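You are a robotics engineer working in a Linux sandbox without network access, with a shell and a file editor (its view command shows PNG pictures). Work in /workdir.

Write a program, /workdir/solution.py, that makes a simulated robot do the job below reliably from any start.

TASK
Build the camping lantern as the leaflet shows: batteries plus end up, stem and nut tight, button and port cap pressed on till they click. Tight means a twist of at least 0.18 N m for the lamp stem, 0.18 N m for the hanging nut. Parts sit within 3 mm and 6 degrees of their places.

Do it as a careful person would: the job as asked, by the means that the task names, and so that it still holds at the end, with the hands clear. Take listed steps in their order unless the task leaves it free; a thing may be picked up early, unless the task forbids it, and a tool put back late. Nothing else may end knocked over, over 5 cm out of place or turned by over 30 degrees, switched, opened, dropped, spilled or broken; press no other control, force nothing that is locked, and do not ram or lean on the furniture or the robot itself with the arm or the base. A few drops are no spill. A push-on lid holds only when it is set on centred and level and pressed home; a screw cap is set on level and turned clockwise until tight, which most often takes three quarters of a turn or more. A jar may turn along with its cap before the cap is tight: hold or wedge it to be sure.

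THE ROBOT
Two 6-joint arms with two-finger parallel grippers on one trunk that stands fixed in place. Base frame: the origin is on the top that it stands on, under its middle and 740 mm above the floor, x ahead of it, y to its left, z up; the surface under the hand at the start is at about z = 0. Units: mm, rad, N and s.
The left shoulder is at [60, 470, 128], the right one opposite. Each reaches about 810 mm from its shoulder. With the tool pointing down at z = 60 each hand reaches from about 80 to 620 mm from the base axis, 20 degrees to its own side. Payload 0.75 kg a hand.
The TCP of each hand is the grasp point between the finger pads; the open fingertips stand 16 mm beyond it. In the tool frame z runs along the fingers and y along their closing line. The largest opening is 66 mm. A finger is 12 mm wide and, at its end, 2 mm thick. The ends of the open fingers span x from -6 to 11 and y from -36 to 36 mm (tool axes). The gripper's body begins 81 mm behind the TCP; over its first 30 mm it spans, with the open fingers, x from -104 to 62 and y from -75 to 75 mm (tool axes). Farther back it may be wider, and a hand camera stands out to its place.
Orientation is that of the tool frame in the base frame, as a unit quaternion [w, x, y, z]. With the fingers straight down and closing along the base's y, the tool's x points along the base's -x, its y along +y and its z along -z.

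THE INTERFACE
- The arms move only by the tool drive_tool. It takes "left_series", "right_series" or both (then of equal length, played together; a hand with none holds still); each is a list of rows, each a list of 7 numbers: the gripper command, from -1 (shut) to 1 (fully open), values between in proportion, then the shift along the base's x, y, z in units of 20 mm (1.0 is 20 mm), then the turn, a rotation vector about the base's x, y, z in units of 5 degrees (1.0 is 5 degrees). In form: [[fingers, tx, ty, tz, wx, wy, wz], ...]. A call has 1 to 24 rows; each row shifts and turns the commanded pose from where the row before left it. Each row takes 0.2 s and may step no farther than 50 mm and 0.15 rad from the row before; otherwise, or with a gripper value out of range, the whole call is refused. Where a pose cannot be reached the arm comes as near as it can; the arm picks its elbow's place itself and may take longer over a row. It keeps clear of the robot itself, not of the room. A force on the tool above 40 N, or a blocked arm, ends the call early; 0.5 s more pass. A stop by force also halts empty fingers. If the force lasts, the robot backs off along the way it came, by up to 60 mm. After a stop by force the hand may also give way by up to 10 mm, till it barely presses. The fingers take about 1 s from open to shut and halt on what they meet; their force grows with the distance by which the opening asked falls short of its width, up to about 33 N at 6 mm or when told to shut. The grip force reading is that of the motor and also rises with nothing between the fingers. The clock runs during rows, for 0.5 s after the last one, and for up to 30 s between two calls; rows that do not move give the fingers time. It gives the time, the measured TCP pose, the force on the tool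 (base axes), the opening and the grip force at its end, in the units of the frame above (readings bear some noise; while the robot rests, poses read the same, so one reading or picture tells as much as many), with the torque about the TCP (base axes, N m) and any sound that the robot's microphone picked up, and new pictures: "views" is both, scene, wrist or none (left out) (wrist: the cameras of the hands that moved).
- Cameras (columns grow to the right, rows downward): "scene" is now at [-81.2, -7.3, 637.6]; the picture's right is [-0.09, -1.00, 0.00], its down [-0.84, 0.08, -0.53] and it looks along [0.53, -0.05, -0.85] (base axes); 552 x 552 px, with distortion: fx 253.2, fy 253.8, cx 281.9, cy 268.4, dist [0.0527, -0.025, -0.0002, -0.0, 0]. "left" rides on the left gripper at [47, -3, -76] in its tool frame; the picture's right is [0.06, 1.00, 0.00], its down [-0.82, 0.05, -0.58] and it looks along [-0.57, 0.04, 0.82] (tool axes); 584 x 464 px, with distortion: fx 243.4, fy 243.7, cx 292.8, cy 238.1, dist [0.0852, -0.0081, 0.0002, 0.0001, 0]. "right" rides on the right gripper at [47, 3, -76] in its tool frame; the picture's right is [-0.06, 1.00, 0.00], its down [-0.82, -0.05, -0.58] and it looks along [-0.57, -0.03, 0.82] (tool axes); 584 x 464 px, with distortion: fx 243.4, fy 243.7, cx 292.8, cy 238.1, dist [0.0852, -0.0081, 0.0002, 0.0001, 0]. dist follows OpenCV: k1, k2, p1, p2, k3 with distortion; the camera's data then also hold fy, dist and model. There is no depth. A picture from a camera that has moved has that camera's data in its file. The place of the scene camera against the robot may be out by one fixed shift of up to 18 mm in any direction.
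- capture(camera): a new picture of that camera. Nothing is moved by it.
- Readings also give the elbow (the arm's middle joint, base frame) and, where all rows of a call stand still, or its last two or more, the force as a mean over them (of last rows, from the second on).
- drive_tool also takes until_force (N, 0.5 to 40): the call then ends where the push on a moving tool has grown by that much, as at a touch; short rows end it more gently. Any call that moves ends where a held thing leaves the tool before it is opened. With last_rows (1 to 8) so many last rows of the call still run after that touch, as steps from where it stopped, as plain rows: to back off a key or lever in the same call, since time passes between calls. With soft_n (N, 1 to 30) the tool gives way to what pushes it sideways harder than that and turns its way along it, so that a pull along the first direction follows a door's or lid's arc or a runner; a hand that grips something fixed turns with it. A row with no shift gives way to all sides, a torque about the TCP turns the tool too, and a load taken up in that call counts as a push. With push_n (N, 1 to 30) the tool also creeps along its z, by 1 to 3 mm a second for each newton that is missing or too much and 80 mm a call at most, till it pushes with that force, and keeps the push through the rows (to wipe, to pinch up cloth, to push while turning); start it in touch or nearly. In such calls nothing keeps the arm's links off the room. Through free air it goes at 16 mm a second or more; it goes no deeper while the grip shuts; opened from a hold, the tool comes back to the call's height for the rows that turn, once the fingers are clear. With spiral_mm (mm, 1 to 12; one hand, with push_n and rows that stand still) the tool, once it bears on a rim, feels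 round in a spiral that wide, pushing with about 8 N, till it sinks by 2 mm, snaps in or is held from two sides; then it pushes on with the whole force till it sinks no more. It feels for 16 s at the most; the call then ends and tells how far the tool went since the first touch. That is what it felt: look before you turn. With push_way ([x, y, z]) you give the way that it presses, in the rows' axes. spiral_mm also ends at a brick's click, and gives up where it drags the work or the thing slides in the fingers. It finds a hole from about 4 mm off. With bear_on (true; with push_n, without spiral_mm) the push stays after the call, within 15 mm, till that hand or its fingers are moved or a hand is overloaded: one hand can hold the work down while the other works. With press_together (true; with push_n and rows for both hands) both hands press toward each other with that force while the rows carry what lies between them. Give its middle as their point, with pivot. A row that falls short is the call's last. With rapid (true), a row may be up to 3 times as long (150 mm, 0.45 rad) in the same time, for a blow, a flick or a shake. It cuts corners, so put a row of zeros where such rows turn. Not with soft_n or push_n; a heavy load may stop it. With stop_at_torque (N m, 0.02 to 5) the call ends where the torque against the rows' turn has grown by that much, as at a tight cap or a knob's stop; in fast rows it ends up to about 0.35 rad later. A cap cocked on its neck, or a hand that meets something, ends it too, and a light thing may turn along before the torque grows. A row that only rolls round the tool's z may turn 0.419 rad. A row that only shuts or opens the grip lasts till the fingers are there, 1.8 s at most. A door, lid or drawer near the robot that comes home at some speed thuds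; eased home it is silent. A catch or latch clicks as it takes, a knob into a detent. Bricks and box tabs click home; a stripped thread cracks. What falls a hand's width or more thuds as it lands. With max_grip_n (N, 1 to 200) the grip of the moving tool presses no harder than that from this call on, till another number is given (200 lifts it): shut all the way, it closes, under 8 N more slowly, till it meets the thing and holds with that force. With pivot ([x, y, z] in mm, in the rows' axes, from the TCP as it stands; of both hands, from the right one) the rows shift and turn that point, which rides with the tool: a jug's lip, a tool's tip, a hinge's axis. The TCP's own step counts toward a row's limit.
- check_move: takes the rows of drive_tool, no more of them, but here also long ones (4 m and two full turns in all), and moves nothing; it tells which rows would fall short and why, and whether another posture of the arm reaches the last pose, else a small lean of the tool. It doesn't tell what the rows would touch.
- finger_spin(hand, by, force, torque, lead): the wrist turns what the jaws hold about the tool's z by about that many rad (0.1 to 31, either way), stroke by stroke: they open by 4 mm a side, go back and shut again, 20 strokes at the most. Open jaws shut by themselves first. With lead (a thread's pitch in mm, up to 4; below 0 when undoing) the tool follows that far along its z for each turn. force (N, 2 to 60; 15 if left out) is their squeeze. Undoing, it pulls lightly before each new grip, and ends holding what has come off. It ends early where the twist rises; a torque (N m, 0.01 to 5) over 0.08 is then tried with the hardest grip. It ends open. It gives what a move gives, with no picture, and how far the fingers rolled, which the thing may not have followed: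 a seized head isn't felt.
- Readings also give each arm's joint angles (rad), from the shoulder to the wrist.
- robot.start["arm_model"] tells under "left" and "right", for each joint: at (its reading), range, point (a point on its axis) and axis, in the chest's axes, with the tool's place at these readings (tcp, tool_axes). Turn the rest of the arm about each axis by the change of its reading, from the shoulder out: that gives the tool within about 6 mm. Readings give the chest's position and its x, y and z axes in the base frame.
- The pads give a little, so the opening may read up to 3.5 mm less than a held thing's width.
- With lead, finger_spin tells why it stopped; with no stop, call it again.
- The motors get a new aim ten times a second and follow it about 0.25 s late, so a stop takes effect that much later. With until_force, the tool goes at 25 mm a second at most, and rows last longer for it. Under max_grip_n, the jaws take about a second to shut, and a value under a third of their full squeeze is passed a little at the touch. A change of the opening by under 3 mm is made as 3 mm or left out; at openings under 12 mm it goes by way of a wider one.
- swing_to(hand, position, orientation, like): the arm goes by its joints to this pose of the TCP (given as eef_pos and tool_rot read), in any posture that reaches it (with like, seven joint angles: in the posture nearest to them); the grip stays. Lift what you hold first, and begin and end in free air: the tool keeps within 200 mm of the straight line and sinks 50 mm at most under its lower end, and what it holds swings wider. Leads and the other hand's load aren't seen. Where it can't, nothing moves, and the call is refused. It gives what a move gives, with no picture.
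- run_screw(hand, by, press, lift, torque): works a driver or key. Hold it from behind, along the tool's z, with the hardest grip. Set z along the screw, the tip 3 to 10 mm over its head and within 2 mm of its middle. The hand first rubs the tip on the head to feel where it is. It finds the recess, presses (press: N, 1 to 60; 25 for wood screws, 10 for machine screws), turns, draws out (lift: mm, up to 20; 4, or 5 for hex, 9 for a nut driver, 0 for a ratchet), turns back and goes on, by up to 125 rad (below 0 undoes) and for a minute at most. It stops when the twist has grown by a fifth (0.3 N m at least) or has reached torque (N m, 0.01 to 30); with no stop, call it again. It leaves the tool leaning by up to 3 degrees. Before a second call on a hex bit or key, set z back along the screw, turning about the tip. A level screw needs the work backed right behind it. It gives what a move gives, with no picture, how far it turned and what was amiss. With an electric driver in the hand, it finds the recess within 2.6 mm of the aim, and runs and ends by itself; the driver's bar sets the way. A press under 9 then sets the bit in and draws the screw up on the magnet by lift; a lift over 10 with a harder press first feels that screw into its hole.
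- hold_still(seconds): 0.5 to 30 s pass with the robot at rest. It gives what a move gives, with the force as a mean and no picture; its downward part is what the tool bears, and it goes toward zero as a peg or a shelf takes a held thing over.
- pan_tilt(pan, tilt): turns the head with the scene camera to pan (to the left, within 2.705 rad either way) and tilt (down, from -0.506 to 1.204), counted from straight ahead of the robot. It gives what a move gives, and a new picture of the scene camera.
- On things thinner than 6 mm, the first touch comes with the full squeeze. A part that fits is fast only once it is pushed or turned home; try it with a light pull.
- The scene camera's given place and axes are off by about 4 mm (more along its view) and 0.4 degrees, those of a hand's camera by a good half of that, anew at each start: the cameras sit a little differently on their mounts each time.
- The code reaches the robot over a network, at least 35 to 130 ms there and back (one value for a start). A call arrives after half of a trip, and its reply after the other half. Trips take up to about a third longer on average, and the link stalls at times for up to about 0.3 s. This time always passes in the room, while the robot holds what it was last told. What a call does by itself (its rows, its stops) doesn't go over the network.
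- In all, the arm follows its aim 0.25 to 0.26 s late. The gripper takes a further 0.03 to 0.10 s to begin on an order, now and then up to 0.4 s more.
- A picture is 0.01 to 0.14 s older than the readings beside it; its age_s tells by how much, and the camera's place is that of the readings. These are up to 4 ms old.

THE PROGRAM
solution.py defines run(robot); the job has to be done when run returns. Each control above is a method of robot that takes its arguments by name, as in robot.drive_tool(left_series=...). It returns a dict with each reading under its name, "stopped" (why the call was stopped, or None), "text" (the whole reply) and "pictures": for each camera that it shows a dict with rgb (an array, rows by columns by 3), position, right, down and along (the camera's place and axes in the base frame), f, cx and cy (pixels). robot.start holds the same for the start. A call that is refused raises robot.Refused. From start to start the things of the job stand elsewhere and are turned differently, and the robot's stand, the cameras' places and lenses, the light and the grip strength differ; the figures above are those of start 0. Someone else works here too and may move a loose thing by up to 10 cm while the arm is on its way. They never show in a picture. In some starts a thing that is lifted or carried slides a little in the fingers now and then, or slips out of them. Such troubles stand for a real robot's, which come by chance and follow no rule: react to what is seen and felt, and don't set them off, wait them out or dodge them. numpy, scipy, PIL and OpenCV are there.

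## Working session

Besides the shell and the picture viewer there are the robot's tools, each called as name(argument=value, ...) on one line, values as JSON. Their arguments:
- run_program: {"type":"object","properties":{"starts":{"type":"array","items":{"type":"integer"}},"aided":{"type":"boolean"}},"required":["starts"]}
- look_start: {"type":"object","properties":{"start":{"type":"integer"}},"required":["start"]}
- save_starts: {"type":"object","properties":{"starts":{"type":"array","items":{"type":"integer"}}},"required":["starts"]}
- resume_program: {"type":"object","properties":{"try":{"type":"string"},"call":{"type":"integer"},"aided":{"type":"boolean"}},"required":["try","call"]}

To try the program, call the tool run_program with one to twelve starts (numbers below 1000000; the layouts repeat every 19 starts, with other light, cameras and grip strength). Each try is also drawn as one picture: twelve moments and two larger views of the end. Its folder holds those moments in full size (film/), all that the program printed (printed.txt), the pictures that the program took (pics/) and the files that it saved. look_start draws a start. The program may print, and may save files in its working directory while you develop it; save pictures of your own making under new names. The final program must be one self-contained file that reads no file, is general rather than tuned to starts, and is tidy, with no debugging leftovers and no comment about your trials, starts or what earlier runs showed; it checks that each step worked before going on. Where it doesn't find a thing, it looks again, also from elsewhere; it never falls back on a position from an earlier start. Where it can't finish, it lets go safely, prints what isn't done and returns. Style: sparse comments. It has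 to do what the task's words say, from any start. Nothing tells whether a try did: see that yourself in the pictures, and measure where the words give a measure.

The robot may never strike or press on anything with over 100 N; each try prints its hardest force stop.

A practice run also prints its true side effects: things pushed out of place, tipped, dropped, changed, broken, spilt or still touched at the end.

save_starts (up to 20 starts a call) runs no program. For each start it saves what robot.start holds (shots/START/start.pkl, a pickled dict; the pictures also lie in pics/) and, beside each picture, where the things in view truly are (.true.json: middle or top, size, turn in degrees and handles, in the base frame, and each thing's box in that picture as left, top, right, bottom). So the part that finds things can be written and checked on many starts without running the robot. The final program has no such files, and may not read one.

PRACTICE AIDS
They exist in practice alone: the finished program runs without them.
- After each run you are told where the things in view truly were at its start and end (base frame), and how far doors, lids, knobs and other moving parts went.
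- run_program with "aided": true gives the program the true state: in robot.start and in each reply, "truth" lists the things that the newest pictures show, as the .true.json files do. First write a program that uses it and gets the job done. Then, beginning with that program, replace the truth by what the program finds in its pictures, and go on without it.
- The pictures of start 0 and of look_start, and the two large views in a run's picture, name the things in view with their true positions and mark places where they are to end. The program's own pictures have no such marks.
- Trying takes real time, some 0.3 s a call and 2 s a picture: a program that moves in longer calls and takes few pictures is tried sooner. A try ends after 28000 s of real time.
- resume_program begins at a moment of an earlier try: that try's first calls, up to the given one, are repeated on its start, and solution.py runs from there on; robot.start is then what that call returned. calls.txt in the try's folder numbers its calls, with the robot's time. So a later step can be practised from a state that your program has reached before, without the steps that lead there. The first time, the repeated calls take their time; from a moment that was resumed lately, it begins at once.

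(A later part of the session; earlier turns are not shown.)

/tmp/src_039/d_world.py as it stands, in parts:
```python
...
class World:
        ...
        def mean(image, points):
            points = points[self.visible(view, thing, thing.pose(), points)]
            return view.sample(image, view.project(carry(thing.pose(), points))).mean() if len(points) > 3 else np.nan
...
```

run_program(starts=[114,115,116,117,118,119,120,121,122,123,124,125])

```text
start 114: the program ran to its end; ended at 2726 s after 1552 calls; force stops 0; side effects: none; picture: runs/045_start114/film.png
truly, at the start (base frame, mm): lantern base middle [345.0, -82.0, 50.0], turned -79.0 degrees; large battery middle [230.0, 55.0, 25.0], turned -58.0 degrees; guard rod middle [188.0, 276.0, 88.0], turned -85.0 degrees; large battery middle [482.0, -76.0, 25.0], turned 81.0 degrees; guard rod middle [230.0, 280.0, 88.0], turned -85.0 degrees; large battery middle [442.0, 200.0, 25.0], turned 167.0 degrees; guard rod middle [273.0, 283.0, 88.0], turned -85.0 degrees; large battery middle [331.0, 96.0, 25.0], turned -145.0 degrees; guard rod middle [316.0, 287.0, 88.0], turned -85.0 degrees; battery cover middle [446.0, 74.0, 23.0], turned -88.0 degrees; diffuser tube middle [142.0, 130.0, 37.0], turned -80.0 degrees; globe seal middle [345.0, -464.0, 4.0], turned 83.0 degrees; lantern globe middle [455.0, -290.0, 50.0], turned -91.0 degrees; reflector disc middle [309.0, -289.0, 12.0], turned -91.0 degrees; lantern hood middle [575.0, -440.0, 20.0], turned 113.0 degrees; lamp stem middle [372.0, 292.0, 76.0], turned -85.0 degrees
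truly, at the end (base frame, mm): lantern base middle [240.0, 24.0, 50.0], turned -17.0 degrees; guard rod middle [197.0, 17.0, 100.0], turned -62.0 degrees; guard rod middle [220.0, 91.0, 100.0], turned -136.0 degrees; battery cover middle [245.0, 43.0, 65.0], turned -104.0 degrees; globe seal middle [245.0, 43.0, 74.0], turned -103.0 degrees; lantern globe middle [246.0, 43.0, 128.0], turned -7.0 degrees; lantern hood middle [245.0, 44.0, 192.0], turned -177.0 degrees; hanging nut middle [245.0, 43.0, 234.0], turned -135.0 degrees; dimmer button middle [203.0, -33.0, 51.0], turned -45.0 degrees; port cap middle [240.0, -44.0, 50.0], turned 74.0 degrees; rod holder middle [281.0, 285.0, 18.0], turned -85.0 degrees
58 move battery [128. 201.   0.]
79 move base [245.  40.  -0.]
111 move button [ 190. -362.    0.]
111 install button TROUBLE the button had to be moved
END 1552
MARK 1552

start 115: the program ran to its end; ended at 2663 s after 1572 calls; force stops 0; side effects: none; picture: runs/045_start115/film.png
truly, at the start (base frame, mm): lantern base middle [188.0, -11.0, 50.0], turned -43.0 degrees; large battery middle [328.0, -215.0, 25.0], turned -156.0 degrees; guard rod middle [320.0, 348.0, 88.0], turned -80.0 degrees; large battery middle [122.0, 197.0, 25.0], turned 13.0 degrees; guard rod middle [362.0, 356.0, 88.0], turned -80.0 degrees; large battery middle [290.0, 272.0, 25.0], turned -177.0 degrees; guard rod middle [405.0, 364.0, 88.0], turned -80.0 degrees; large battery middle [348.0, 287.0, 25.0], turned -30.0 degrees; guard rod middle [447.0, 372.0, 88.0], turned -80.0 degrees; battery cover middle [393.0, 185.0, 23.0], turned -19.0 degrees; diffuser tube middle [106.0, 257.0, 37.0], turned 58.0 degrees; globe seal middle [443.0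, -160.0, 4.0], turned 2.0 degrees; lantern globe middle [572.0, -185.0, 50.0], turned -9.0 degrees; reflector disc middle [372.0, -8.0, 12.0], turned -151.0 degrees; lantern hood middle [597.0, -352.0, 20.0], turned 158.0 degrees; lamp stem middle [502.0, 382.0, 76.0], turned -80.0 degrees
truly, at the end (base frame, mm): lantern base middle [192.0, -10.0, 50.0], turned -39.0 degrees; guard rod middle [150.0, -1.0, 100.0], turned -87.0 degrees; guard rod middle [199.0, 60.0, 100.0], turned -159.0 degrees; battery cover middle [205.0, 5.0, 65.0], turned -46.0 degrees; globe seal middle [205.0, 5.0, 74.0], turned -57.0 degrees; lantern globe middle [206.0, 5.0, 128.0], turned 37.0 degrees; lantern hood middle [205.0, 5.0, 192.0], turned -129.0 degrees; hanging nut middle [205.0, 5.0, 234.0], turned -172.0 degrees; dimmer button middle [137.0, -49.0, 51.0], turned -177.0 degrees; port cap middle [166.0, -73.0, 50.0], turned -156.0 degrees; rod holder middle [413.0, 366.0, 18.0], turned -80.0 degrees
END 1572
MARK 1572

start 116: the program ran to its end; ended at 2805 s after 1587 calls; force stops 0; side effects: none; picture: runs/045_start116/film.png
truly, at the start (base frame, mm): lantern base middle [276.0, -69.0, 50.0], turned -94.0 degrees; large battery middle [162.0, 103.0, 25.0], turned 166.0 degrees; guard rod middle [298.0, 291.0, 88.0], turned -94.0 degrees; large battery middle [349.0, 378.0, 25.0], turned -118.0 degrees; guard rod middle [340.0, 288.0, 88.0], turned -94.0 degrees; large battery middle [59.0, 258.0, 25.0], turned 100.0 degrees; guard rod middle [383.0, 285.0, 88.0], turned -94.0 degrees; large battery middle [160.0, 36.0, 25.0], turned -27.0 degrees; guard rod middle [426.0, 283.0, 88.0], turned -94.0 degrees; battery cover middle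 [360.0, 136.0, 23.0], turned -94.0 degrees; diffuser tube middle [181.0, 322.0, 37.0], turned -18.0 degrees; globe seal middle [109.0, -204.0, 4.0], turned 130.0 degrees; lantern globe middle [380.0, -292.0, 50.0], turned -81.0 degrees; reflector disc middle [223.0, -376.0, 12.0], turned -85.0 degrees; lantern hood middle [379.0, -485.0, 20.0], turned 121.0 degrees; lamp stem middle [482.0, 279.0, 76.0], turned -94.0 degrees
truly, at the end (base frame, mm): lantern base middle [162.0, -20.0, 50.0], turned -86.0 degrees; guard rod middle [146.0, -59.0, 100.0], turned 173.0 degrees; guard rod middle [141.0, 17.0, 100.0], turned -116.0 degrees; guard rod middle [217.0, 22.0, 100.0], turned 152.0 degrees; battery cover middle [181.0, -19.0, 65.0], turned -138.0 degrees; diffuser tube middle [182.0, -19.0, 125.0], turned 165.0 degrees; globe seal middle [181.0, -19.0, 74.0], turned -145.0 degrees; lantern globe middle [181.0, -19.0, 128.0], turned -52.0 degrees; lantern hood middle [181.0, -18.0, 192.0], turned -171.0 degrees; lamp stem middle [182.0, -18.0, 156.0], turned -24.0 degrees; hanging nut middle [182.0, -18.0, 234.0], turned -164.0 degrees; dimmer button middle [96.0, -6.0, 51.0], turned 15.0 degrees; port cap middle [98.0, -44.0, 50.0], turned -81.0 degrees; rod holder middle [391.0, 286.0, 18.0], turned -93.0 degrees
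61 move battery [130. 159.   0.]
82 move base [181. -18.  -0.]
865 balance l rod TROUBLE the left arm stopped in row 4 (left hand): the held thing left the tool; th
1042 post r    TROUBLE the right arm finds no free way
1147 balance l rod TROUBLE the rod is not in its hole
END 1587
MARK 1587

start 117: the program ran to its end; ended at 2397 s after 1425 calls; force stops 0; side effects: none; picture: runs/045_start117/film.png
truly, at the start (base frame, mm): lantern base middle [371.0, -70.0, 50.0], turned -94.0 degrees; large battery middle [205.0, -56.0, 25.0], turned -61.0 degrees; guard rod middle [250.0, 272.0, 88.0], turned -93.0 degrees; large battery middle [197.0, 127.0, 25.0], turned -175.0 degrees; guard rod middle [293.0, 270.0, 88.0], turned -93.0 degrees; large battery middle [261.0, 25.0, 25.0], turned -173.0 degrees; guard rod middle [335.0, 268.0, 88.0], turned -93.0 degrees; large battery middle [505.0, -87.0, 25.0], turned 36.0 degrees; guard rod middle [378.0, 266.0, 88.0], turned -93.0 degrees; battery cover middle [387.0, 123.0, 23.0], turned -80.0 degrees; diffuser tube middle [486.0, 77.0, 37.0], turned -136.0 degrees; globe seal middle [222.0, -167.0, 4.0], turned -97.0 degrees; lantern globe middle [403.0, -266.0, 50.0], turned 154.0 degrees; reflector disc middle [192.0, -359.0, 12.0], turned 95.0 degrees; lantern hood middle [492.0, -513.0, 20.0], turned 85.0 degrees; lamp stem middle [434.0, 263.0, 76.0], turned -93.0 degrees
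truly, at the end (base frame, mm): lantern base middle [186.0, 16.0, 50.0], turned -65.0 degrees; guard rod middle [186.0, -27.0, 100.0], turned -154.0 degrees; guard rod middle [153.0, 42.0, 100.0], turned -106.0 degrees; battery cover middle [204.0, 24.0, 65.0], turned -94.0 degrees; globe seal middle [204.0, 24.0, 74.0], turned -72.0 degrees; lantern globe middle [204.0, 24.0, 128.0], turned -168.0 degrees; lantern hood middle [204.0, 25.0, 192.0], turned 157.0 degrees; hanging nut middle [204.0, 24.0, 234.0], turned -147.0 degrees; dimmer button middle [119.0, 4.0, 51.0], turned 16.0 degrees; port cap middle [136.0, -30.0, 50.0], turned 179.0 degrees; rod holder middle [342.0, 270.0, 18.0], turned -93.0 degrees
57 move battery [ 130. -179.    0.]
89 move battery [291. 181.   0.]
117 move base [204.  26.  -0.]
END 1425
MARK 1425

start 118: the program ran to its end; ended at 2614 s after 1528 calls; force stops 0; side effects: none; picture: runs/045_start118/film.png
truly, at the start (base frame, mm): lantern base middle [232.0, -30.0, 50.0], turned -94.0 degrees; large battery middle [345.0, -108.0, 25.0], turned 90.0 degrees; guard rod middle [228.0, 303.0, 88.0], turned -92.0 degrees; large battery middle [366.0, 413.0, 25.0], turned -43.0 degrees; guard rod middle [271.0, 301.0, 88.0], turned -92.0 degrees; large battery middle [417.0, 225.0, 25.0], turned -116.0 degrees; guard rod middle [314.0, 300.0, 88.0], turned -92.0 degrees; large battery middle [185.0, 169.0, 25.0], turned -29.0 degrees; guard rod middle [357.0, 298.0, 88.0], turned -92.0 degrees; battery cover middle [286.0, 120.0, 23.0], turned 13.0 degrees; diffuser tube middle [441.0, 410.0, 37.0], turned 179.0 degrees; globe seal middle [-25.0, -219.0, 4.0], turned -15.0 degrees; lantern globe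 middle [461.0, -298.0, 50.0], turned -24.0 degrees; reflector disc middle [227.0, -300.0, 12.0], turned -115.0 degrees; lantern hood middle [429.0, -449.0, 20.0], turned -83.0 degrees; lamp stem middle [413.0, 296.0, 76.0], turned -92.0 degrees
truly, at the end (base frame, mm): lantern base middle [171.0, -20.0, 50.0], turned -89.0 degrees; guard rod middle [153.0, -59.0, 100.0], turned 151.0 degrees; guard rod middle [152.0, 18.0, 100.0], turned -123.0 degrees; guard rod middle [229.0, 19.0, 100.0], turned 152.0 degrees; battery cover middle [191.0, -19.0, 65.0], turned -14.0 degrees; diffuser tube middle [191.0, -19.0, 125.0], turned 112.0 degrees; globe seal middle [191.0, -19.0, 74.0], turned -3.0 degrees; lantern globe middle [191.0, -20.0, 128.0], turned 62.0 degrees; lantern hood middle [190.0, -20.0, 192.0], turned -10.0 degrees; lamp stem middle [191.0, -20.0, 156.0], turned -124.0 degrees; hanging nut middle [191.0, -20.0, 234.0], turned -173.0 degrees; dimmer button middle [106.0, -3.0, 51.0], turned -49.0 degrees; port cap middle [106.0, -41.0, 50.0], turned -29.0 degrees; rod holder middle [321.0, 301.0, 18.0], turned -92.0 degrees
50 move base [181. -17.  -0.]
518 pick r seal 62 50 TROUBLE the seal is not where it was
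1109 post r    TROUBLE the right arm finds no free way
1158 balance l rod TROUBLE the rod is not in its hole
END 1528
MARK 1528

start 119: the program ran to its end; ended at 2620 s after 1521 calls; force stops 0; side effects: none; picture: runs/045_start119/film.png
truly, at the start (base frame, mm): lantern base middle [386.0, 32.0, 50.0], turned -93.0 degrees; large battery middle [523.0, 226.0, 25.0], turned 53.0 degrees; guard rod middle [419.0, 409.0, 88.0], turned -106.0 degrees; large battery middle [375.0, 475.0, 25.0], turned -31.0 degrees; guard rod middle [460.0, 397.0, 88.0], turned -106.0 degrees; large battery middle [485.0, -87.0, 25.0], turned -37.0 degrees; large battery middle [136.0, 250.0, 25.0], turned 24.0 degrees; guard rod middle [543.0, 372.0, 88.0], turned -106.0 degrees; battery cover middle [417.0, 191.0, 23.0], turned 36.0 degrees; diffuser tube middle [223.0, 172.0, 37.0], turned -166.0 degrees; globe seal middle [294.0, -195.0, 4.0], turned -34.0 degrees; lantern globe middle [534.0, -234.0, 50.0], turned -19.0 degrees; reflector disc middle [414.0, -180.0, 12.0], turned -1.0 degrees; lantern hood middle [447.0, -384.0, 20.0], turned 85.0 degrees; lamp stem middle [596.0, 357.0, 76.0], turned -106.0 degrees; hanging nut middle [258.0, -359.0, 17.0], turned -90.0 degrees
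truly, at the end (base frame, mm): lantern base middle [236.0, 37.0, 50.0], turned -66.0 degrees; guard rod middle [238.0, -4.0, 100.0], turned 145.0 degrees; guard rod middle [203.0, 64.0, 100.0], turned -119.0 degrees; battery cover middle [254.0, 45.0, 65.0], turned 13.0 degrees; globe seal middle [253.0, 45.0, 74.0], turned 15.0 degrees; lantern globe middle [254.0, 46.0, 128.0], turned 24.0 degrees; lantern hood middle [254.0, 46.0, 192.0], turned 100.0 degrees; hanging nut middle [254.0, 45.0, 234.0], turned -179.0 degrees; dimmer button middle [169.0, 28.0, 51.0], turned 50.0 degrees; port cap middle [184.0, -7.0, 50.0], turned -103.0 degrees; rod holder middle [509.0, 382.0, 18.0], turned -106.0 degrees
56 move button [ 229. -139.    0.]
76 move base  TROUBLE the base slipped in the fingers
101 move base [245.  41.  -0.]
END 1521
MARK 1521

start 120: the program ran to its end; ended at 2629 s after 1518 calls; force stops 0; side effects: none; picture: runs/045_start120/film.png
truly, at the start (base frame, mm): lantern base middle [376.0, -88.0, 50.0], turned 114.0 degrees; large battery middle [130.0, 182.0, 25.0], turned -93.0 degrees; guard rod middle [302.0, 244.0, 88.0], turned -94.0 degrees; large battery middle [276.0, 90.0, 25.0], turned 28.0 degrees; guard rod middle [345.0, 241.0, 88.0], turned -94.0 degrees; large battery middle [202.0, 263.0, 25.0], turned -37.0 degrees; guard rod middle [388.0, 238.0, 88.0], turned -94.0 degrees; large battery middle [465.0, 373.0, 25.0], turned 157.0 degrees; guard rod middle [431.0, 234.0, 88.0], turned -94.0 degrees; battery cover middle [436.0, 96.0, 23.0], turned -116.0 degrees; diffuser tube middle [273.0, 166.0, 37.0], turned 127.0 degrees; globe seal middle [291.0, -285.0, 4.0], turned -79.0 degrees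; lantern globe middle [503.0, -266.0, 50.0], turned -102.0 degrees; reflector disc middle [228.0, -409.0, 12.0], turned 86.0 degrees; lantern hood middle [552.0, -445.0, 20.0], turned 58.0 degrees; lamp stem middle [487.0, 230.0, 76.0], turned -94.0 degrees
truly, at the end (base frame, mm): lantern base middle [204.0, -22.0, 50.0], turned 83.0 degrees; guard rod middle [229.0, 11.0, 100.0], turned -179.0 degrees; guard rod middle [144.0, -57.0, 100.0], turned 150.0 degrees; guard rod middle [149.0, 20.0, 100.0], turned -129.0 degrees; battery cover middle [184.0, -19.0, 65.0], turned -157.0 degrees; diffuser tube middle [185.0, -20.0, 125.0], turned 53.0 degrees; globe seal middle [184.0, -19.0, 74.0], turned -50.0 degrees; lantern globe middle [185.0, -19.0, 128.0], turned -46.0 degrees; lantern hood middle [184.0, -19.0, 192.0], turned 127.0 degrees; lamp stem middle [184.0, -19.0, 156.0], turned -116.0 degrees; hanging nut middle [184.0, -19.0, 234.0], turned 80.0 degrees; dimmer button middle [267.0, -47.0, 51.0], turned -118.0 degrees; port cap middle [271.0, -9.0, 50.0], turned 79.0 degrees; rod holder middle [397.0, 237.0, 18.0], turned -95.0 degrees
45 move base [191. -19.  -0.]
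914 balance l rod TROUBLE the left arm stopped in row 4 (left hand): the held thing left the tool; th
915 park l TROUBLE the left arm stopped in row 1 (left hand): the held thing left the tool; th
1326 move nut [ 189. -184.   16.]
1326 install nut TROUBLE the nut had to be moved
END 1518
MARK 1518

start 121: the program ran to its end; ended at 2673 s after 1548 calls; force stops 0; side effects: none; picture: runs/045_start121/film.png
truly, at the start (base frame, mm): lantern base middle [341.0, -94.0, 50.0], turned 79.0 degrees; large battery middle [382.0, 63.0, 25.0], turned -63.0 degrees; guard rod middle [287.0, 349.0, 88.0], turned -102.0 degrees; large battery middle [244.0, 242.0, 25.0], turned 97.0 degrees; guard rod middle [329.0, 341.0, 88.0], turned -102.0 degrees; large battery middle [230.0, 35.0, 25.0], turned -9.0 degrees; guard rod middle [371.0, 332.0, 88.0], turned -102.0 degrees; large battery middle [425.0, 231.0, 25.0], turned -60.0 degrees; guard rod middle [413.0, 323.0, 88.0], turned -102.0 degrees; battery cover middle [91.0, 148.0, 23.0], turned 70.0 degrees; diffuser tube middle [331.0, 442.0, 37.0], turned -175.0 degrees; globe seal middle [188.0, -94.0, 4.0], turned 137.0 degrees; lantern globe middle [537.0, -239.0, 50.0], turned 172.0 degrees; reflector disc middle [227.0, -499.0, 12.0], turned -155.0 degrees; lantern hood middle [566.0, -395.0, 20.0], turned 108.0 degrees; lamp stem middle [468.0, 312.0, 76.0], turned -102.0 degrees
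truly, at the end (base frame, mm): lantern base middle [261.0, 31.0, 50.0], turned 66.0 degrees; guard rod middle [192.0, 20.0, 100.0], turned -80.0 degrees; guard rod middle [224.0, 90.0, 100.0], turned -163.0 degrees; battery cover middle [243.0, 40.0, 65.0], turned 85.0 degrees; globe seal middle [243.0, 40.0, 74.0], turned 169.0 degrees; lantern globe middle [243.0, 40.0, 128.0], turned -150.0 degrees; lantern hood middle [243.0, 40.0, 192.0], turned -179.0 degrees; hanging nut middle [243.0, 40.0, 234.0], turned 146.0 degrees; dimmer button middle [312.0, -12.0, 51.0], turned 172.0 degrees; rod holder middle [380.0, 330.0, 18.0], turned -102.0 degrees
53 move battery [270. 139.   0.]
88 move battery [430.  57.   0.]
109 move base [246.  35.  -0.]
850 install globe TROUBLE the globe does not go on
END 1548
MARK 1548

start 122: the program ran to its end; ended at 2953 s after 1700 calls; force stops 0; side effects: none; picture: runs/045_start122/film.png
truly, at the start (base frame, mm): lantern base middle [218.0, -64.0, 50.0], turned 30.0 degrees; large battery middle [335.0, 142.0, 25.0], turned 40.0 degrees; guard rod middle [215.0, 266.0, 88.0], turned -89.0 degrees; large battery middle [421.0, -12.0, 25.0], turned 60.0 degrees; guard rod middle [258.0, 267.0, 88.0], turned -89.0 degrees; large battery middle [171.0, 132.0, 25.0], turned -79.0 degrees; guard rod middle [301.0, 268.0, 88.0], turned -89.0 degrees; large battery middle [494.0, 284.0, 25.0], turned 106.0 degrees; guard rod middle [344.0, 268.0, 88.0], turned -89.0 degrees; battery cover middle [274.0, 403.0, 23.0], turned 42.0 degrees; diffuser tube middle [397.0, 94.0, 37.0], turned -145.0 degrees; globe seal middle [195.0, -286.0, 4.0], turned -55.0 degrees; lantern globe middle [538.0,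 -253.0, 50.0], turned -83.0 degrees; reflector disc middle [321.0, -296.0, 12.0], turned 87.0 degrees; lantern hood middle [473.0, -426.0, 20.0], turned 5.0 degrees; lamp stem middle [400.0, 269.0, 76.0], turned -89.0 degrees
truly, at the end (base frame, mm): lantern base middle [196.0, -37.0, 50.0], turned 31.0 degrees; guard rod middle [172.0, -72.0, 100.0], turned 179.0 degrees; guard rod middle [133.0, -5.0, 100.0], turned -118.0 degrees; guard rod middle [199.0, 34.0, 100.0], turned -177.0 degrees; battery cover middle [185.0, -19.0, 65.0], turned 6.0 degrees; diffuser tube middle [186.0, -19.0, 125.0], turned -176.0 degrees; lantern globe middle [185.0, -18.0, 128.0], turned -62.0 degrees; lantern hood middle [185.0, -19.0, 192.0], turned 81.0 degrees; lamp stem middle [186.0, -19.0, 156.0], turned -124.0 degrees; hanging nut middle [186.0, -19.0, 234.0], turned 163.0 degrees; dimmer button middle [213.0, -102.0, 51.0], turned 93.0 degrees; rod holder middle [309.0, 269.0, 18.0], turned -89.0 degrees
50 move base [185. -18.  -0.]
101 move cap [  79. -352.   -0.]
136 move cap [ 249. -181.   -0.]
136 install cap TROUBLE the cap had to be moved
290 pick r battery 47 20 TROUBLE the battery is not where it was
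676 pick r globe 48 30 TROUBLE the globe is not where it was
1055 balance l rod TROUBLE the rod is not in its hole
1226 balance l rod TROUBLE the left arm stopped in row 2 (left hand): the held thing left the tool; th
1533 move nut [ 132. -238.   16.]
1533 install nut TROUBLE the nut had to be moved
END 1700
MARK 1700

start 123: the program ran to its end; ended at 2427 s after 1386 calls; force stops 0; side effects: none; picture: runs/045_start123/film.png
truly, at the start (base frame, mm): lantern base middle [295.0, 1.0, 50.0], turned -82.0 degrees; large battery middle [148.0, 82.0, 25.0], turned -116.0 degrees; guard rod middle [240.0, 296.0, 88.0], turned -108.0 degrees; large battery middle [445.0, 133.0, 25.0], turned 20.0 degrees; guard rod middle [281.0, 283.0, 88.0], turned -108.0 degrees; large battery middle [308.0, 124.0, 25.0], turned 137.0 degrees; guard rod middle [322.0, 269.0, 88.0], turned -108.0 degrees; large battery middle [397.0, 515.0, 25.0], turned -88.0 degrees; guard rod middle [363.0, 256.0, 88.0], turned -108.0 degrees; battery cover middle [47.0, 226.0, 23.0], turned -80.0 degrees; diffuser tube middle [176.0, 177.0, 37.0], turned -111.0 degrees; globe seal middle [221.0, -366.0, 4.0], turned -97.0 degrees; lantern globe middle [118.0, -166.0, 50.0], turned 135.0 degrees; reflector disc middle [256.0, -229.0, 12.0], turned -174.0 degrees; lantern hood middle [532.0, -238.0, 20.0], turned -143.0 degrees; lamp stem middle [416.0, 238.0, 76.0], turned -108.0 degrees
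truly, at the end (base frame, mm): lantern base middle [229.0, 38.0, 50.0], turned -56.0 degrees; guard rod middle [234.0, -4.0, 100.0], turned -176.0 degrees; guard rod middle [192.0, 60.0, 100.0], turned -87.0 degrees; battery cover middle [245.0, 50.0, 65.0], turned -41.0 degrees; globe seal middle [245.0, 50.0, 74.0], turned 169.0 degrees; lantern globe middle [245.0, 51.0, 128.0], turned 145.0 degrees; lantern hood middle [245.0, 50.0, 192.0], turned -115.0 degrees; hanging nut middle [245.0, 49.0, 234.0], turned -139.0 degrees; dimmer button middle [164.0, 17.0, 51.0], turned 77.0 degrees; port cap middle [186.0, -14.0, 50.0], turned 170.0 degrees; rod holder middle [330.0, 267.0, 18.0], turned -108.0 degrees
63 move battery [148. 242.   0.]
85 move base [239.  42.  -0.]
END 1386
MARK 1386

start 124: the program ran to its end; ended at 2716 s after 1494 calls; force stops 0; side effects: none; picture: runs/045_start124/film.png
truly, at the start (base frame, mm): lantern base middle [307.0, -18.0, 50.0], turned -108.0 degrees; large battery middle [133.0, 95.0, 25.0], turned 69.0 degrees; guard rod middle [218.0, 299.0, 88.0], turned -94.0 degrees; large battery middle [206.0, 371.0, 25.0], turned -41.0 degrees; guard rod middle [260.0, 296.0, 88.0], turned -94.0 degrees; large battery middle [346.0, 420.0, 25.0], turned 15.0 degrees; guard rod middle [303.0, 293.0, 88.0], turned -94.0 degrees; large battery middle [229.0, -137.0, 25.0], turned 103.0 degrees; guard rod middle [346.0, 289.0, 88.0], turned -94.0 degrees; battery cover middle [355.0, 178.0, 23.0], turned -93.0 degrees; diffuser tube middle [112.0, 275.0, 37.0], turned 37.0 degrees; globe seal middle [78.0, -239.0, 4.0], turned 20.0 degrees; lantern globe middle [385.0, -198.0, 50.0], turned -91.0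 degrees; reflector disc middle [265.0, -240.0, 12.0], turned -83.0 degrees; lantern hood middle [491.0, -358.0, 20.0], turned -19.0 degrees; lamp stem middle [402.0, 285.0, 76.0], turned -94.0 degrees
truly, at the end (base frame, mm): lantern base middle [232.0, 51.0, 50.0], turned -95.0 degrees; guard rod middle [207.0, 17.0, 100.0], turned 170.0 degrees; guard rod middle [214.0, 90.0, 100.0], turned -125.0 degrees; battery cover middle [252.0, 50.0, 65.0], turned -103.0 degrees; globe seal middle [252.0, 50.0, 74.0], turned 11.0 degrees; lantern globe middle [253.0, 50.0, 128.0], turned -103.0 degrees; lantern hood middle [252.0, 49.0, 192.0], turned 43.0 degrees; hanging nut middle [252.0, 49.0, 234.0], turned -136.0 degrees; dimmer button middle [169.0, 75.0, 51.0], turned 94.0 degrees; port cap middle [166.0, 37.0, 50.0], turned 55.0 degrees; rod holder middle [311.0, 292.0, 18.0], turned -94.0 degrees
65 move button [149. 179.   0.]
89 move base [241.  45.  -0.]
199 pick l battery 21 -20 TROUBLE the battery is not where it was
  355 drive_tool stopped: stopped in row 5 (left hand): the held thing left the tool; the comman heard: thud
355 install battery TROUBLE the battery slipped in the fingers
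399 move battery [132. 179.  13.]
399 install battery TROUBLE the battery had to be moved
END 1494
MARK 1494

start 125: the program ran to its end; ended at 2707 s after 1580 calls; force stops 0; side effects: none; picture: runs/045_start125/film.png
truly, at the start (base frame, mm): lantern base middle [276.0, 39.0, 50.0], turned -92.0 degrees; large battery middle [103.0, 78.0, 25.0], turned -3.0 degrees; guard rod middle [235.0, 314.0, 88.0], turned -87.0 degrees; large battery middle [360.0, 132.0, 25.0], turned 152.0 degrees; guard rod middle [278.0, 316.0, 88.0], turned -87.0 degrees; large battery middle [90.0, 211.0, 25.0], turned -104.0 degrees; guard rod middle [321.0, 319.0, 88.0], turned -87.0 degrees; large battery middle [171.0, 190.0, 25.0], turned 71.0 degrees; guard rod middle [363.0, 321.0, 88.0], turned -87.0 degrees; battery cover middle [360.0, 217.0, 23.0], turned -87.0 degrees; diffuser tube middle [312.0, 525.0, 37.0], turned 55.0 degrees; globe seal middle [357.0, -179.0, 4.0], turned 167.0 degrees; lantern globe middle [488.0, -241.0, 50.0], turned 155.0 degrees; reflector disc middle [218.0, -136.0, 12.0], turned -125.0 degrees; lantern hood middle [305.0, -424.0, 20.0], turned -29.0 degrees; lamp stem middle [419.0, 324.0, 76.0], turned -87.0 degrees
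truly, at the end (base frame, mm): lantern base middle [220.0, 34.0, 50.0], turned -89.0 degrees; guard rod middle [202.0, -5.0, 100.0], turned 177.0 degrees; guard rod middle [201.0, 72.0, 100.0], turned -122.0 degrees; battery cover middle [240.0, 34.0, 65.0], turned -117.0 degrees; globe seal middle [240.0, 34.0, 74.0], turned 88.0 degrees; lantern globe middle [240.0, 34.0, 128.0], turned -162.0 degrees; lantern hood middle [240.0, 34.0, 192.0], turned 28.0 degrees; hanging nut middle [240.0, 34.0, 234.0], turned -175.0 degrees; dimmer button middle [155.0, 51.0, 51.0], turned -25.0 degrees; port cap middle [155.0, 13.0, 50.0], turned -165.0 degrees; rod holder middle [327.0, 320.0, 18.0], turned -87.0 degrees
166 move base [235.  34.  -0.]
END 1580
MARK 1580
```

```bash
cd /workdir; ls runs/045_start124 runs/045_start124/film; cat > dev/ev.py <<'E'
import sys,re,numpy as np
def ev(line):
    T=[(n.strip(),np.array(eval(c)),float(y)) for n,c,y in re.findall(r'([a-z ]+) middle (\[[^\]]*\]), turned (\S+) degrees',line)]
    g=lambda k:[t for t in T if k in t[0]]
    b=g('base')[0]; a=np.radians(b[2]); c=np.mean([t[1][:2] for t in T if any(k in t[0] for k in('cover','hood','nut','stem','seal'))],0)
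    H=[c+54.2*np.array([np.cos(a+np.pi/4+k*np.pi/2),np.sin(a+np.pi/4+k*np.pi/2)]) for k in range(4)]
    return [round(min(np.linalg.norm(t[1][:2]-h) for h in H),1) for t in g('guard rod')]
E
cd dev; for s in 120 124; do echo == $s; grep -a "sway\|rod\|hood\|reflector" ../runs/045_start$s/log.txt | grep -av " look " | cut -c1-150 | tr '\n' ';' | sed 's/  */ /g'; echo; done
```

```text
runs/045_start124:
calls.txt
film
film.png
log.txt
mark1494.pkl
moves.pkl
pics
printed.txt
solution.py
st

runs/045_start124/film:
00_0s.png
01_88s.png
02_209s.png
03_381s.png
04_613s.png
05_828s.png
06_1196s.png
07_1473s.png
08_1796s.png
09_1993s.png
10_2268s.png
11_2716s.png
== 120
711 install rod;716 pick l rod -8 10;732 pick l rod -8 10 w4.4;sway [ 0.4 -2. ];sway [0. 0.8];sway [-0.4 -0.4];771 balance l rod;sway [-4. 0.];sway [-3.2 0. ];sway [-0.4 -0.8];sway [0. 0.4];sway [ 1.6 -0.8];790 balance l rod ;791 steady rod;791 steady rod ;791 install rod [ 0. 0. 20.] tilt 0.0;791 install rod;796 pick l rod -7 20;807 pick l rod -7 20 w4.4;sway False;848 balance l rod;sway False;sway [ 4.8 -0.8];sway [8.4 5.6];sway False;sway [-6. -9.2];sway [-6. -9.6];sway False;sway False;sway [-6.8 6.4];sway [-10. 2.4];sway [-8. -8.];914 balance l rod TROUBLE the left arm stopped in row 4 (left hand): the held thing left the tool; th;914 install rod TROUBLE the left arm stopped in row 4 (left hand): the held thing left the tool; th;914 install rod;915 install rod TROUBLE the left arm stopped in row 1 (left hand): the held thing left the tool; th;915 install rod;920 steady rod;920 steady rod ;920 install rod [-0. 0. 20.] tilt 0.0;920 install rod;921 pick l rod -6 20;932 pick l rod -6 20 w4.4;sway [ 0.4 -2.4];sway False;976 balance l rod;sway False;sway [-0.4 -0.8];979 balance l rod ;980 steady rod;980 steady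 rod ;980 install rod [ 0. 0. 20.] tilt 0.0;980 install rod;985 pick l rod -36 10;997 pick l rod -36 10 w4.4;sway [1.2 0.8];sway [ 0. -0.4];1032 balance l rod;sway [-5.6 -4. ];sway [-5.2 -3.6];sway [0. 0.];sway [-1.2 4.4];sway [-1.2 5.2];sway [0.4 1.2];sway False;sway [-0.8 8.4];sway [-1.2 8.4];sway [-0.4 -0.4];sway [-6.4 3.6];sway [-6.4 4.4];sway [ 0. -0.8];sway [0.4 0. ];sway [-5.6 -3.6];sway [-6.8 -3.2];sway [0. 0.];sway [1.2 0.8];1114 balance l rod ;1115 steady rod;sway [-0.4 8.4];sway [-8.4 -2.8];sway [-0.4 -1.2];sway [0.8 0. ];1120 approach rod ;1127 approach rod ;1128 balance l rod;sway [0.4 8. ];sway [0.8 7.2];sway [0.4 0. ];sway [ 1.2 -0.4];1141 balance l rod ;sway [ 0. -0.4];sway [-8.4 -3.2];sway [ 0. -0.8];sway [0. 0.4];1147 approach rod ;1154 approach rod ;1155 balance r rod;sway [-8.4 -3.6];sway [-8. -4.];sway [0. 0.4];sway [0. 0.];1168 balance r rod ;sway [ 0. -0.4];sway [ 0.8 -0.8];sway [0. 0.];sway [0. 0.8];1174 steady rod ;1174 install rod [ 0. 0. 20.] tilt 0.0;1174 install reflector;1177 pick r reflector 23 -10;1189 pick r reflector 23 -10 w26.8;1214 confirm r reflector;1217 confirm r reflector [ -2.8 -1.1 163. ] tilt 0.4;1217 install reflector [ -2.8 -1.1 163. ] tilt 0.4;1217 install hood;1222 pick r hood 6 10;1239 pick r hood 6 10 w42.8;1280 confirm r hood;1283 confirm r hood [ 0.3 0.2 172.5] tilt 0.2;1283 install hood [ 0.3 0.2 172.5] tilt 0.2;
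== 124
796 install rod;801 pick l rod -8 10;812 pick l rod -8 10 w4.5;sway [-0.4 -0.8];sway [ 3.6 -4.4];sway [-0.8 1.2];861 balance l rod;sway [-3.2 7.6];sway False;sway False;sway [-3.6 7.6];sway False;sway [-3.6 6.8];sway False;sway [-3.6 6.8];sway False;sway [-4. 7.2];sway False;sway [-3.6 7.2];sway False;sway [-3.6 7.2];sway False;sway [-3.6 7.2];sway False;sway [-3.6 7.2];sway False;sway [-3.6 7.2];sway False;sway [-3.6 7.2];sway False;sway [-4. 7.6];sway False;sway [-3.6 7.2];sway False;sway [-3.6 7.6];sway False;sway [-3.6 7.6];sway False;sway [-3.6 7.6];sway False;sway [-3.6 7.6];sway False;sway [-3.6 7.6];sway False;sway [-3.6 7.6];sway False;943 balance l rod ;944 steady rod;944 steady rod ;944 install rod [-0. 0. 20.] tilt 0.0;944 install rod;949 pick l rod -8 10;960 pick l rod -8 10 w4.5;sway [-1.2 0.8];sway [0. 0.];997 balance l rod;sway [ 0.4 -0.4];998 balance l rod ;999 steady rod;999 steady rod ;999 install rod [ 0. 0. 20.] tilt 0.0;999 install rod;1004 pick l rod -8 10;1017 pick l rod -8 10 w4.3;sway [-0.8 -0.8];sway [ 0.4 -0.4];1060 balance l rod;sway [ 0. -0.4];1061 balance l rod ;1062 steady rod;1062 steady rod ;1062 install rod [-0. 0. 20.] tilt 0.0;1062 install rod;1067 pick l rod -53 10;1078 pick l rod -53 10 w4.6;sway [ 1.6 -0.4];sway [-2.8 -2.8];sway [1.6 1.6];1138 balance l rod;sway [-8. -0.8];sway [-8. -0.4];sway False;sway [-6.4 0. ];sway [-6.8 0. ];sway False;sway [ 1.2 -0.4];1165 balance l rod ;1166 steady rod;sway [-4. 7.2];sway [ 0.8 -0.4];sway [0.4 0. ];sway [ 0.8 -0.4];1171 approach rod ;1177 approach rod ;1178 balance l rod;sway [-4.4 8. ];sway False;sway [-4.4 7.6];sway False;sway [-4.8 7.6];sway [-4. 7.6];sway [-0.4 0.4];sway [0. 0.];1202 balance l rod ;sway [ 0. -0.4];sway [ 0.4 -0.4];sway [0. 0.];sway [ 0.8 -0.4];1207 steady rod ;1207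 install rod [ 0. 0. 20.] tilt 0.0;1207 install reflector;1210 pick r reflector -8 40;1222 pick r reflector -8 40 w27.0;1267 confirm r reflector;1270 confirm r reflector [ 0. 0.1 170.2] tilt 0.5;1270 install reflector [ 0. 0.1 170.2] tilt 0.5;1270 install hood;1275 pick r hood 9 30;1287 pick r hood 9 30 w40.0;1318 confirm r hood;1321 confirm r hood [ 0.6 -0.3 170.7] tilt 0.4;1321 install hood [ 0.6 -0.3 170.7] tilt 0.4;
```

```bash
cd /workdir/dev; cat /tmp/b.py; cat lg.py mv.py; python lg.py 045_start124 1222 1500 260 | grep -av "look s" | cut -c1-420 | head -120
```

```text
import sys; sys.path.insert(0,'/workdir/dev')
from devjob import *
run=sys.argv[1]; last=None
for f in sorted(glob.glob(f'/workdir/runs/{run}/st/*.pkl')):
    j=pickle.load(open(f,'rb'))[0]; p=np.r_[j.base.at[:2],bearing(j.base.pose()[:3,0])/DEG]
    if last is None or norm(p-last)>4: print(f[-8:-4],p.round(),end='; '); last=p
"""lg.py RUN a b [width]: log lines between call numbers"""
import sys,glob,re
f=glob.glob(f'/workdir/runs/{sys.argv[1]}/log.txt')[0]; a,b=int(sys.argv[2]),int(sys.argv[3]); w=int(sys.argv[4]) if len(sys.argv)>4 else 400; n=0
for l in open(f):
    l=re.sub(r"\s*\d+ \w+ truth: .*","",l); l=re.sub(r"truth: .*","",l); l=re.sub(r"\d+ drive_tool stopped.*changed by as.*","~",l)
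    m=re.search(r'(?:^|\s)(\d+) [a-z]',l)
    if m: n=int(m[1])
    l=re.sub(r'\s+',' ',l.replace('(array(','').replace(' ,',',')).strip()
    if a<=n<=b and l and not re.match(r'\d+ (post|park|release|approach|brace)[ a-z]*$',l): print(l if len(l)<w else l[:w//3]+' ... '+l[-2*w//3:])
"""mv.py RUN a b : the moves"""
from dbg import *
def moves(run):
    f=open(glob.glob(f'/workdir/runs/{run}/moves.pkl')[0],'rb'); out=[]
    while 1:
        try: out.append(pickle.load(f))
        except EOFError: return out
if __name__=='__main__':
  for n,name,k,r in moves(sys.argv[1]):
    if int(sys.argv[2])<=n<=int(sys.argv[3]):
        for h in ('left','right'):
            if h+'_series' in k or k.get('hand')==h:
                rows=np.array(k.get(h+'_series',[[0]*7]))
                print(n,name[:6],h[0],'t%.0f'%r['t'],len(rows),'j%.2f'%rows[-1,0],(rows[:,1:4].sum(0)*20).round(1),{a:b for a,b in k.items() if 'series' not in a and a!='hand'} or '',r[h+'_eef_pos'],'w',r[h+'_width'],'g',r[h+'_finger_force'],'F',r[h+'_ft_force'],*(['T',r[h+'_torque']] if len(sys.argv)>4 else []),(r['stopped'] or '')[:60],r.get('heard') or '')
1222 look r refl:0.84 hood:0.91 [285.4, 55.4, 57.4]), 0.7, 0.83952427, 27.0)
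1222 pick r reflector -8 40 w27.0
1227 look r leaf:0.87 [ -3.8, 4.6, 234.5]), 1.9, 0.7066044, 27.0)
1228 look l [ -4.1, 4.1, 237.5]), 2.0, 0.78468806, 27.0)
(-1.2 0.6 236.5 F5) 1230 look r leaf:0.81 [ -1., 1.1, 236.3]), 0.8, 0.75061214, 27.0)
1231 look l [ -1.4, 1., 236.5]), 0.8, 0.8038268, 27.0)
(-0.6 0.2 234.8 F4)(0.9 -0.2 233.4 F5)(0.6 -0.1 232.7 F3)(-0.3 0.4 229.6 F5)(0.8 0.3 2 ...  -0.1 224.7 F10)~ 1244 drive_tool stopped: stopped in row 4 (right hand): it sank and bears again, or is held fro the right tool went since the first touch: [4.2, 1.2, -16.6]
(-2.0 3.3 207.5 F3)~(-1.6 3.3 207.5 F-7)(-1.4 3.2 207.5 F1)(-0.6 3.1 207.8 F-4)~ 1251 drive_tool stopped: stopped in row 4 (right hand): it sank and bears again, or is held fro the right tool went since the first touch: [1.9, 0.6, -8.5]
1253 look r leaf:0.93 !refl [ -0.8, 0.9, 196.6]), 2.3, False, 26.7)
1254 look l [ -3.3, 0.7, 195.5]), 3.5, 0.58626884, 26.7)
(-2.8 0.8 195.5 F-5)(-2.4 0.7 195.5 F-3)~(-1.9 0.6 195.5 F-6)(-1.8 0.4 195.6 F-6)(-1.2 0.3 195.7 F-2)~ 1262 drive_tool the right tool went since the first touch: [0.1, -0.3, -2.1]
~
1267 confirm r reflector
1268 look r leaf:0.90
1269 look l
1270 confirm r reflector [ 0. 0.1 170.2] tilt 0.5
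1270 install reflector [ 0. 0.1 170.2] tilt 0.5
1270 install hood
1270 survey
1275 survey
1275 pick r hood 9 30
1277 look r hood:0.77
1279 look r hood:0.75
1282 look r hood:0.81
1287 look r hood:0.82 [381.1, 277., 52.1]), 0.4, 0.82209224, 40.0)
1287 pick r hood 9 30 w40.0
1292 look r hood:0.84 [ -2.3, 2.7, 246. ]), 0.5, 0.8434373, 40.0)
1293 look l hood:0.87 cove:0.90 [ -2.7, 3.9, 245.9]), 0.2, 0.8747377, 40.0)
(-1.6 0.7 233.3 F-3)(-1.0 -0.7 221.4 F8) 1296 look r hood:0.84 [ -0.9, -0.7, 221.3]), 1.7, 0.8432976, 40.0)
1297 look l hood:0.92 cove:0.97 [ -1., -0.6, 221.1]), 1.5, 0.91656584, 40.0)
(-0.7 0.4 219.1 F8)(0.6 0.9 217.9 F8)(0.4 0.9 215.8 F6)(0.6 1.0 213.8 F6)(-0.3 0.5 212 ... 4 193.5 F5)(0.3 0.3 189.0 F5)(0.3 0.1 187.5 F4)(0.2 0.2 186.1 F5)(0.2 0.5 184.3 F5)(0.1 0.2 182.7 F5)(-0.0 0.1 182.6 F7)(0.5 0.5 178.3 F4)(0.3 0.3 176.2 F1)(0.6 0.6 171.5 F4)
1318 confirm r hood
1319 look r leaf:0.68 hood:0.77
1320 look l hood:0.91 cove:0.71
1321 confirm r hood [ 0.6 -0.3 170.7] tilt 0.4
1321 install hood [ 0.6 -0.3 170.7] tilt 0.4
1321 install nut
1321 survey
1326 survey
1326 hunt nut
1328 look r
1328 hunt nut [ 257. -329. 16.] lean 90 yaw -114
1328 pick r nut -114 0
1330 look r nut:0.71
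1332 look r nut:0.76
1336 look r nut:0.66
1342 look r nut:0.73 [364.2, 48.6, 74.9]), 90.2, 0.72686064, 31.8)
1342 pick r nut -114 0 w31.8
1348 look r hood:0.53 [ 0.7, -0.4, 240.9]), 2.4, 0.7389999, 31.4)
1349 look l !hood:0.00 [ 1.8, 0.6, 240.7]), 2.2, 0.8377055, 31.4)
(0.8 0.4 237.3 F0)(0.2 0.4 236.4 F1) 1352 look r hood:0.50 !stem [ -1.6, 2., 236.2]), 1.2, 0.73327106, 31.4)
1353 look l hood:0.91 [ -1.8, 1.7, 236.3]), 1.1, 0.84232813, 31.4)
(-1.0 -0.1 235.6 F1)(0.0 -1.2 232.7 F0)(-0.8 -0.5 231.6 F2)(0.4 -0.3 228.0 F0)(0.5 -0. ...  -0.3 223.2 F3)~ 1365 drive_tool stopped: stopped in row 4 (right hand): it sank and bears again, or is held fro the right tool went since the first touch: [-0.5, -0.3, -5.2]
1369 confirm r nut
1370 look r !hood:0.00
1371 look l hood:0.90
1372 confirm r nut [ 0.6 -0.5 217.4] tilt 0.8
1372 detour r 61
1378 look l base:0.97 leaf:0.94 hood:0.81
1379 look r hood:0.83
1380 detour r 61
[-154.7 -0.02 z250.0] 1388 look l leaf:0.95 hood:0.84 !nut
[142.2 0.03 z238.5][-154.0 -0.07 z236.5] 1397 look l leaf:0.95 hood:0.78 !nut
[143.7 0.04 z239.3][-153.9 -0.02 z236.3] 1406 look l leaf:0.95 hood:0.86 !nut
[143.2 0.07 z239.5][-154.1 -0.01 z235.6] 1415 look l leaf:0.95 hood:0.84
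[143.2 0.03 z236.6][-154.2 -0.01 z240.1] 1424 look l leaf:0.95 hood:0.81 !nut
[142.9 0.01 z237.5][-154.5 -0.02 z235.5] 1432 look l leaf:0.95 hood:0.83 !nut
[-33.9 0.07 z238.5][86.3 0.07 z238.0][154.9 0.06 z237.5][-154.3 -0.07 z228.9] 1442 look l leaf:0.95 hood:0.89 !nut
[-33.9 0.03 z238.0][85.7 0.06 z237.1][154.7 0.06 z236.8][-154.3 -0.06 z231.4] 1453 look l leaf:0.95 hood:0.83 !nut
1459 drive_tool stopped: stopped in row 9 (left hand): the torque grew by the amount asked; the
[-106.2 -0.17S z238.1][-106.2 -0.01 z238.1][-106.1 0.17 z238.1][-105.0 0.13 z238.1][-1 ... 1][-93.3 0.17 z238.1][-92.2 0.17 z238.1][-91.4 0.18 z238.1][-90.5 0.21 z238.0] 1480 drive_tool stopped: stopped in row 16 (left hand): the torque grew by the amount asked; th
[-6.9 -0.27S z237.8][-7.0 -0.06 z237.8][-7.0 0.07 z237.8][-7.0 0.11 z237.8][-6.6 0.24 z237.8][-6.1 0.31 z237.8][-5.3 0.36 z237.8]1490 install nut [ 0. 0. 212.] tilt 0.0
END 1494
```

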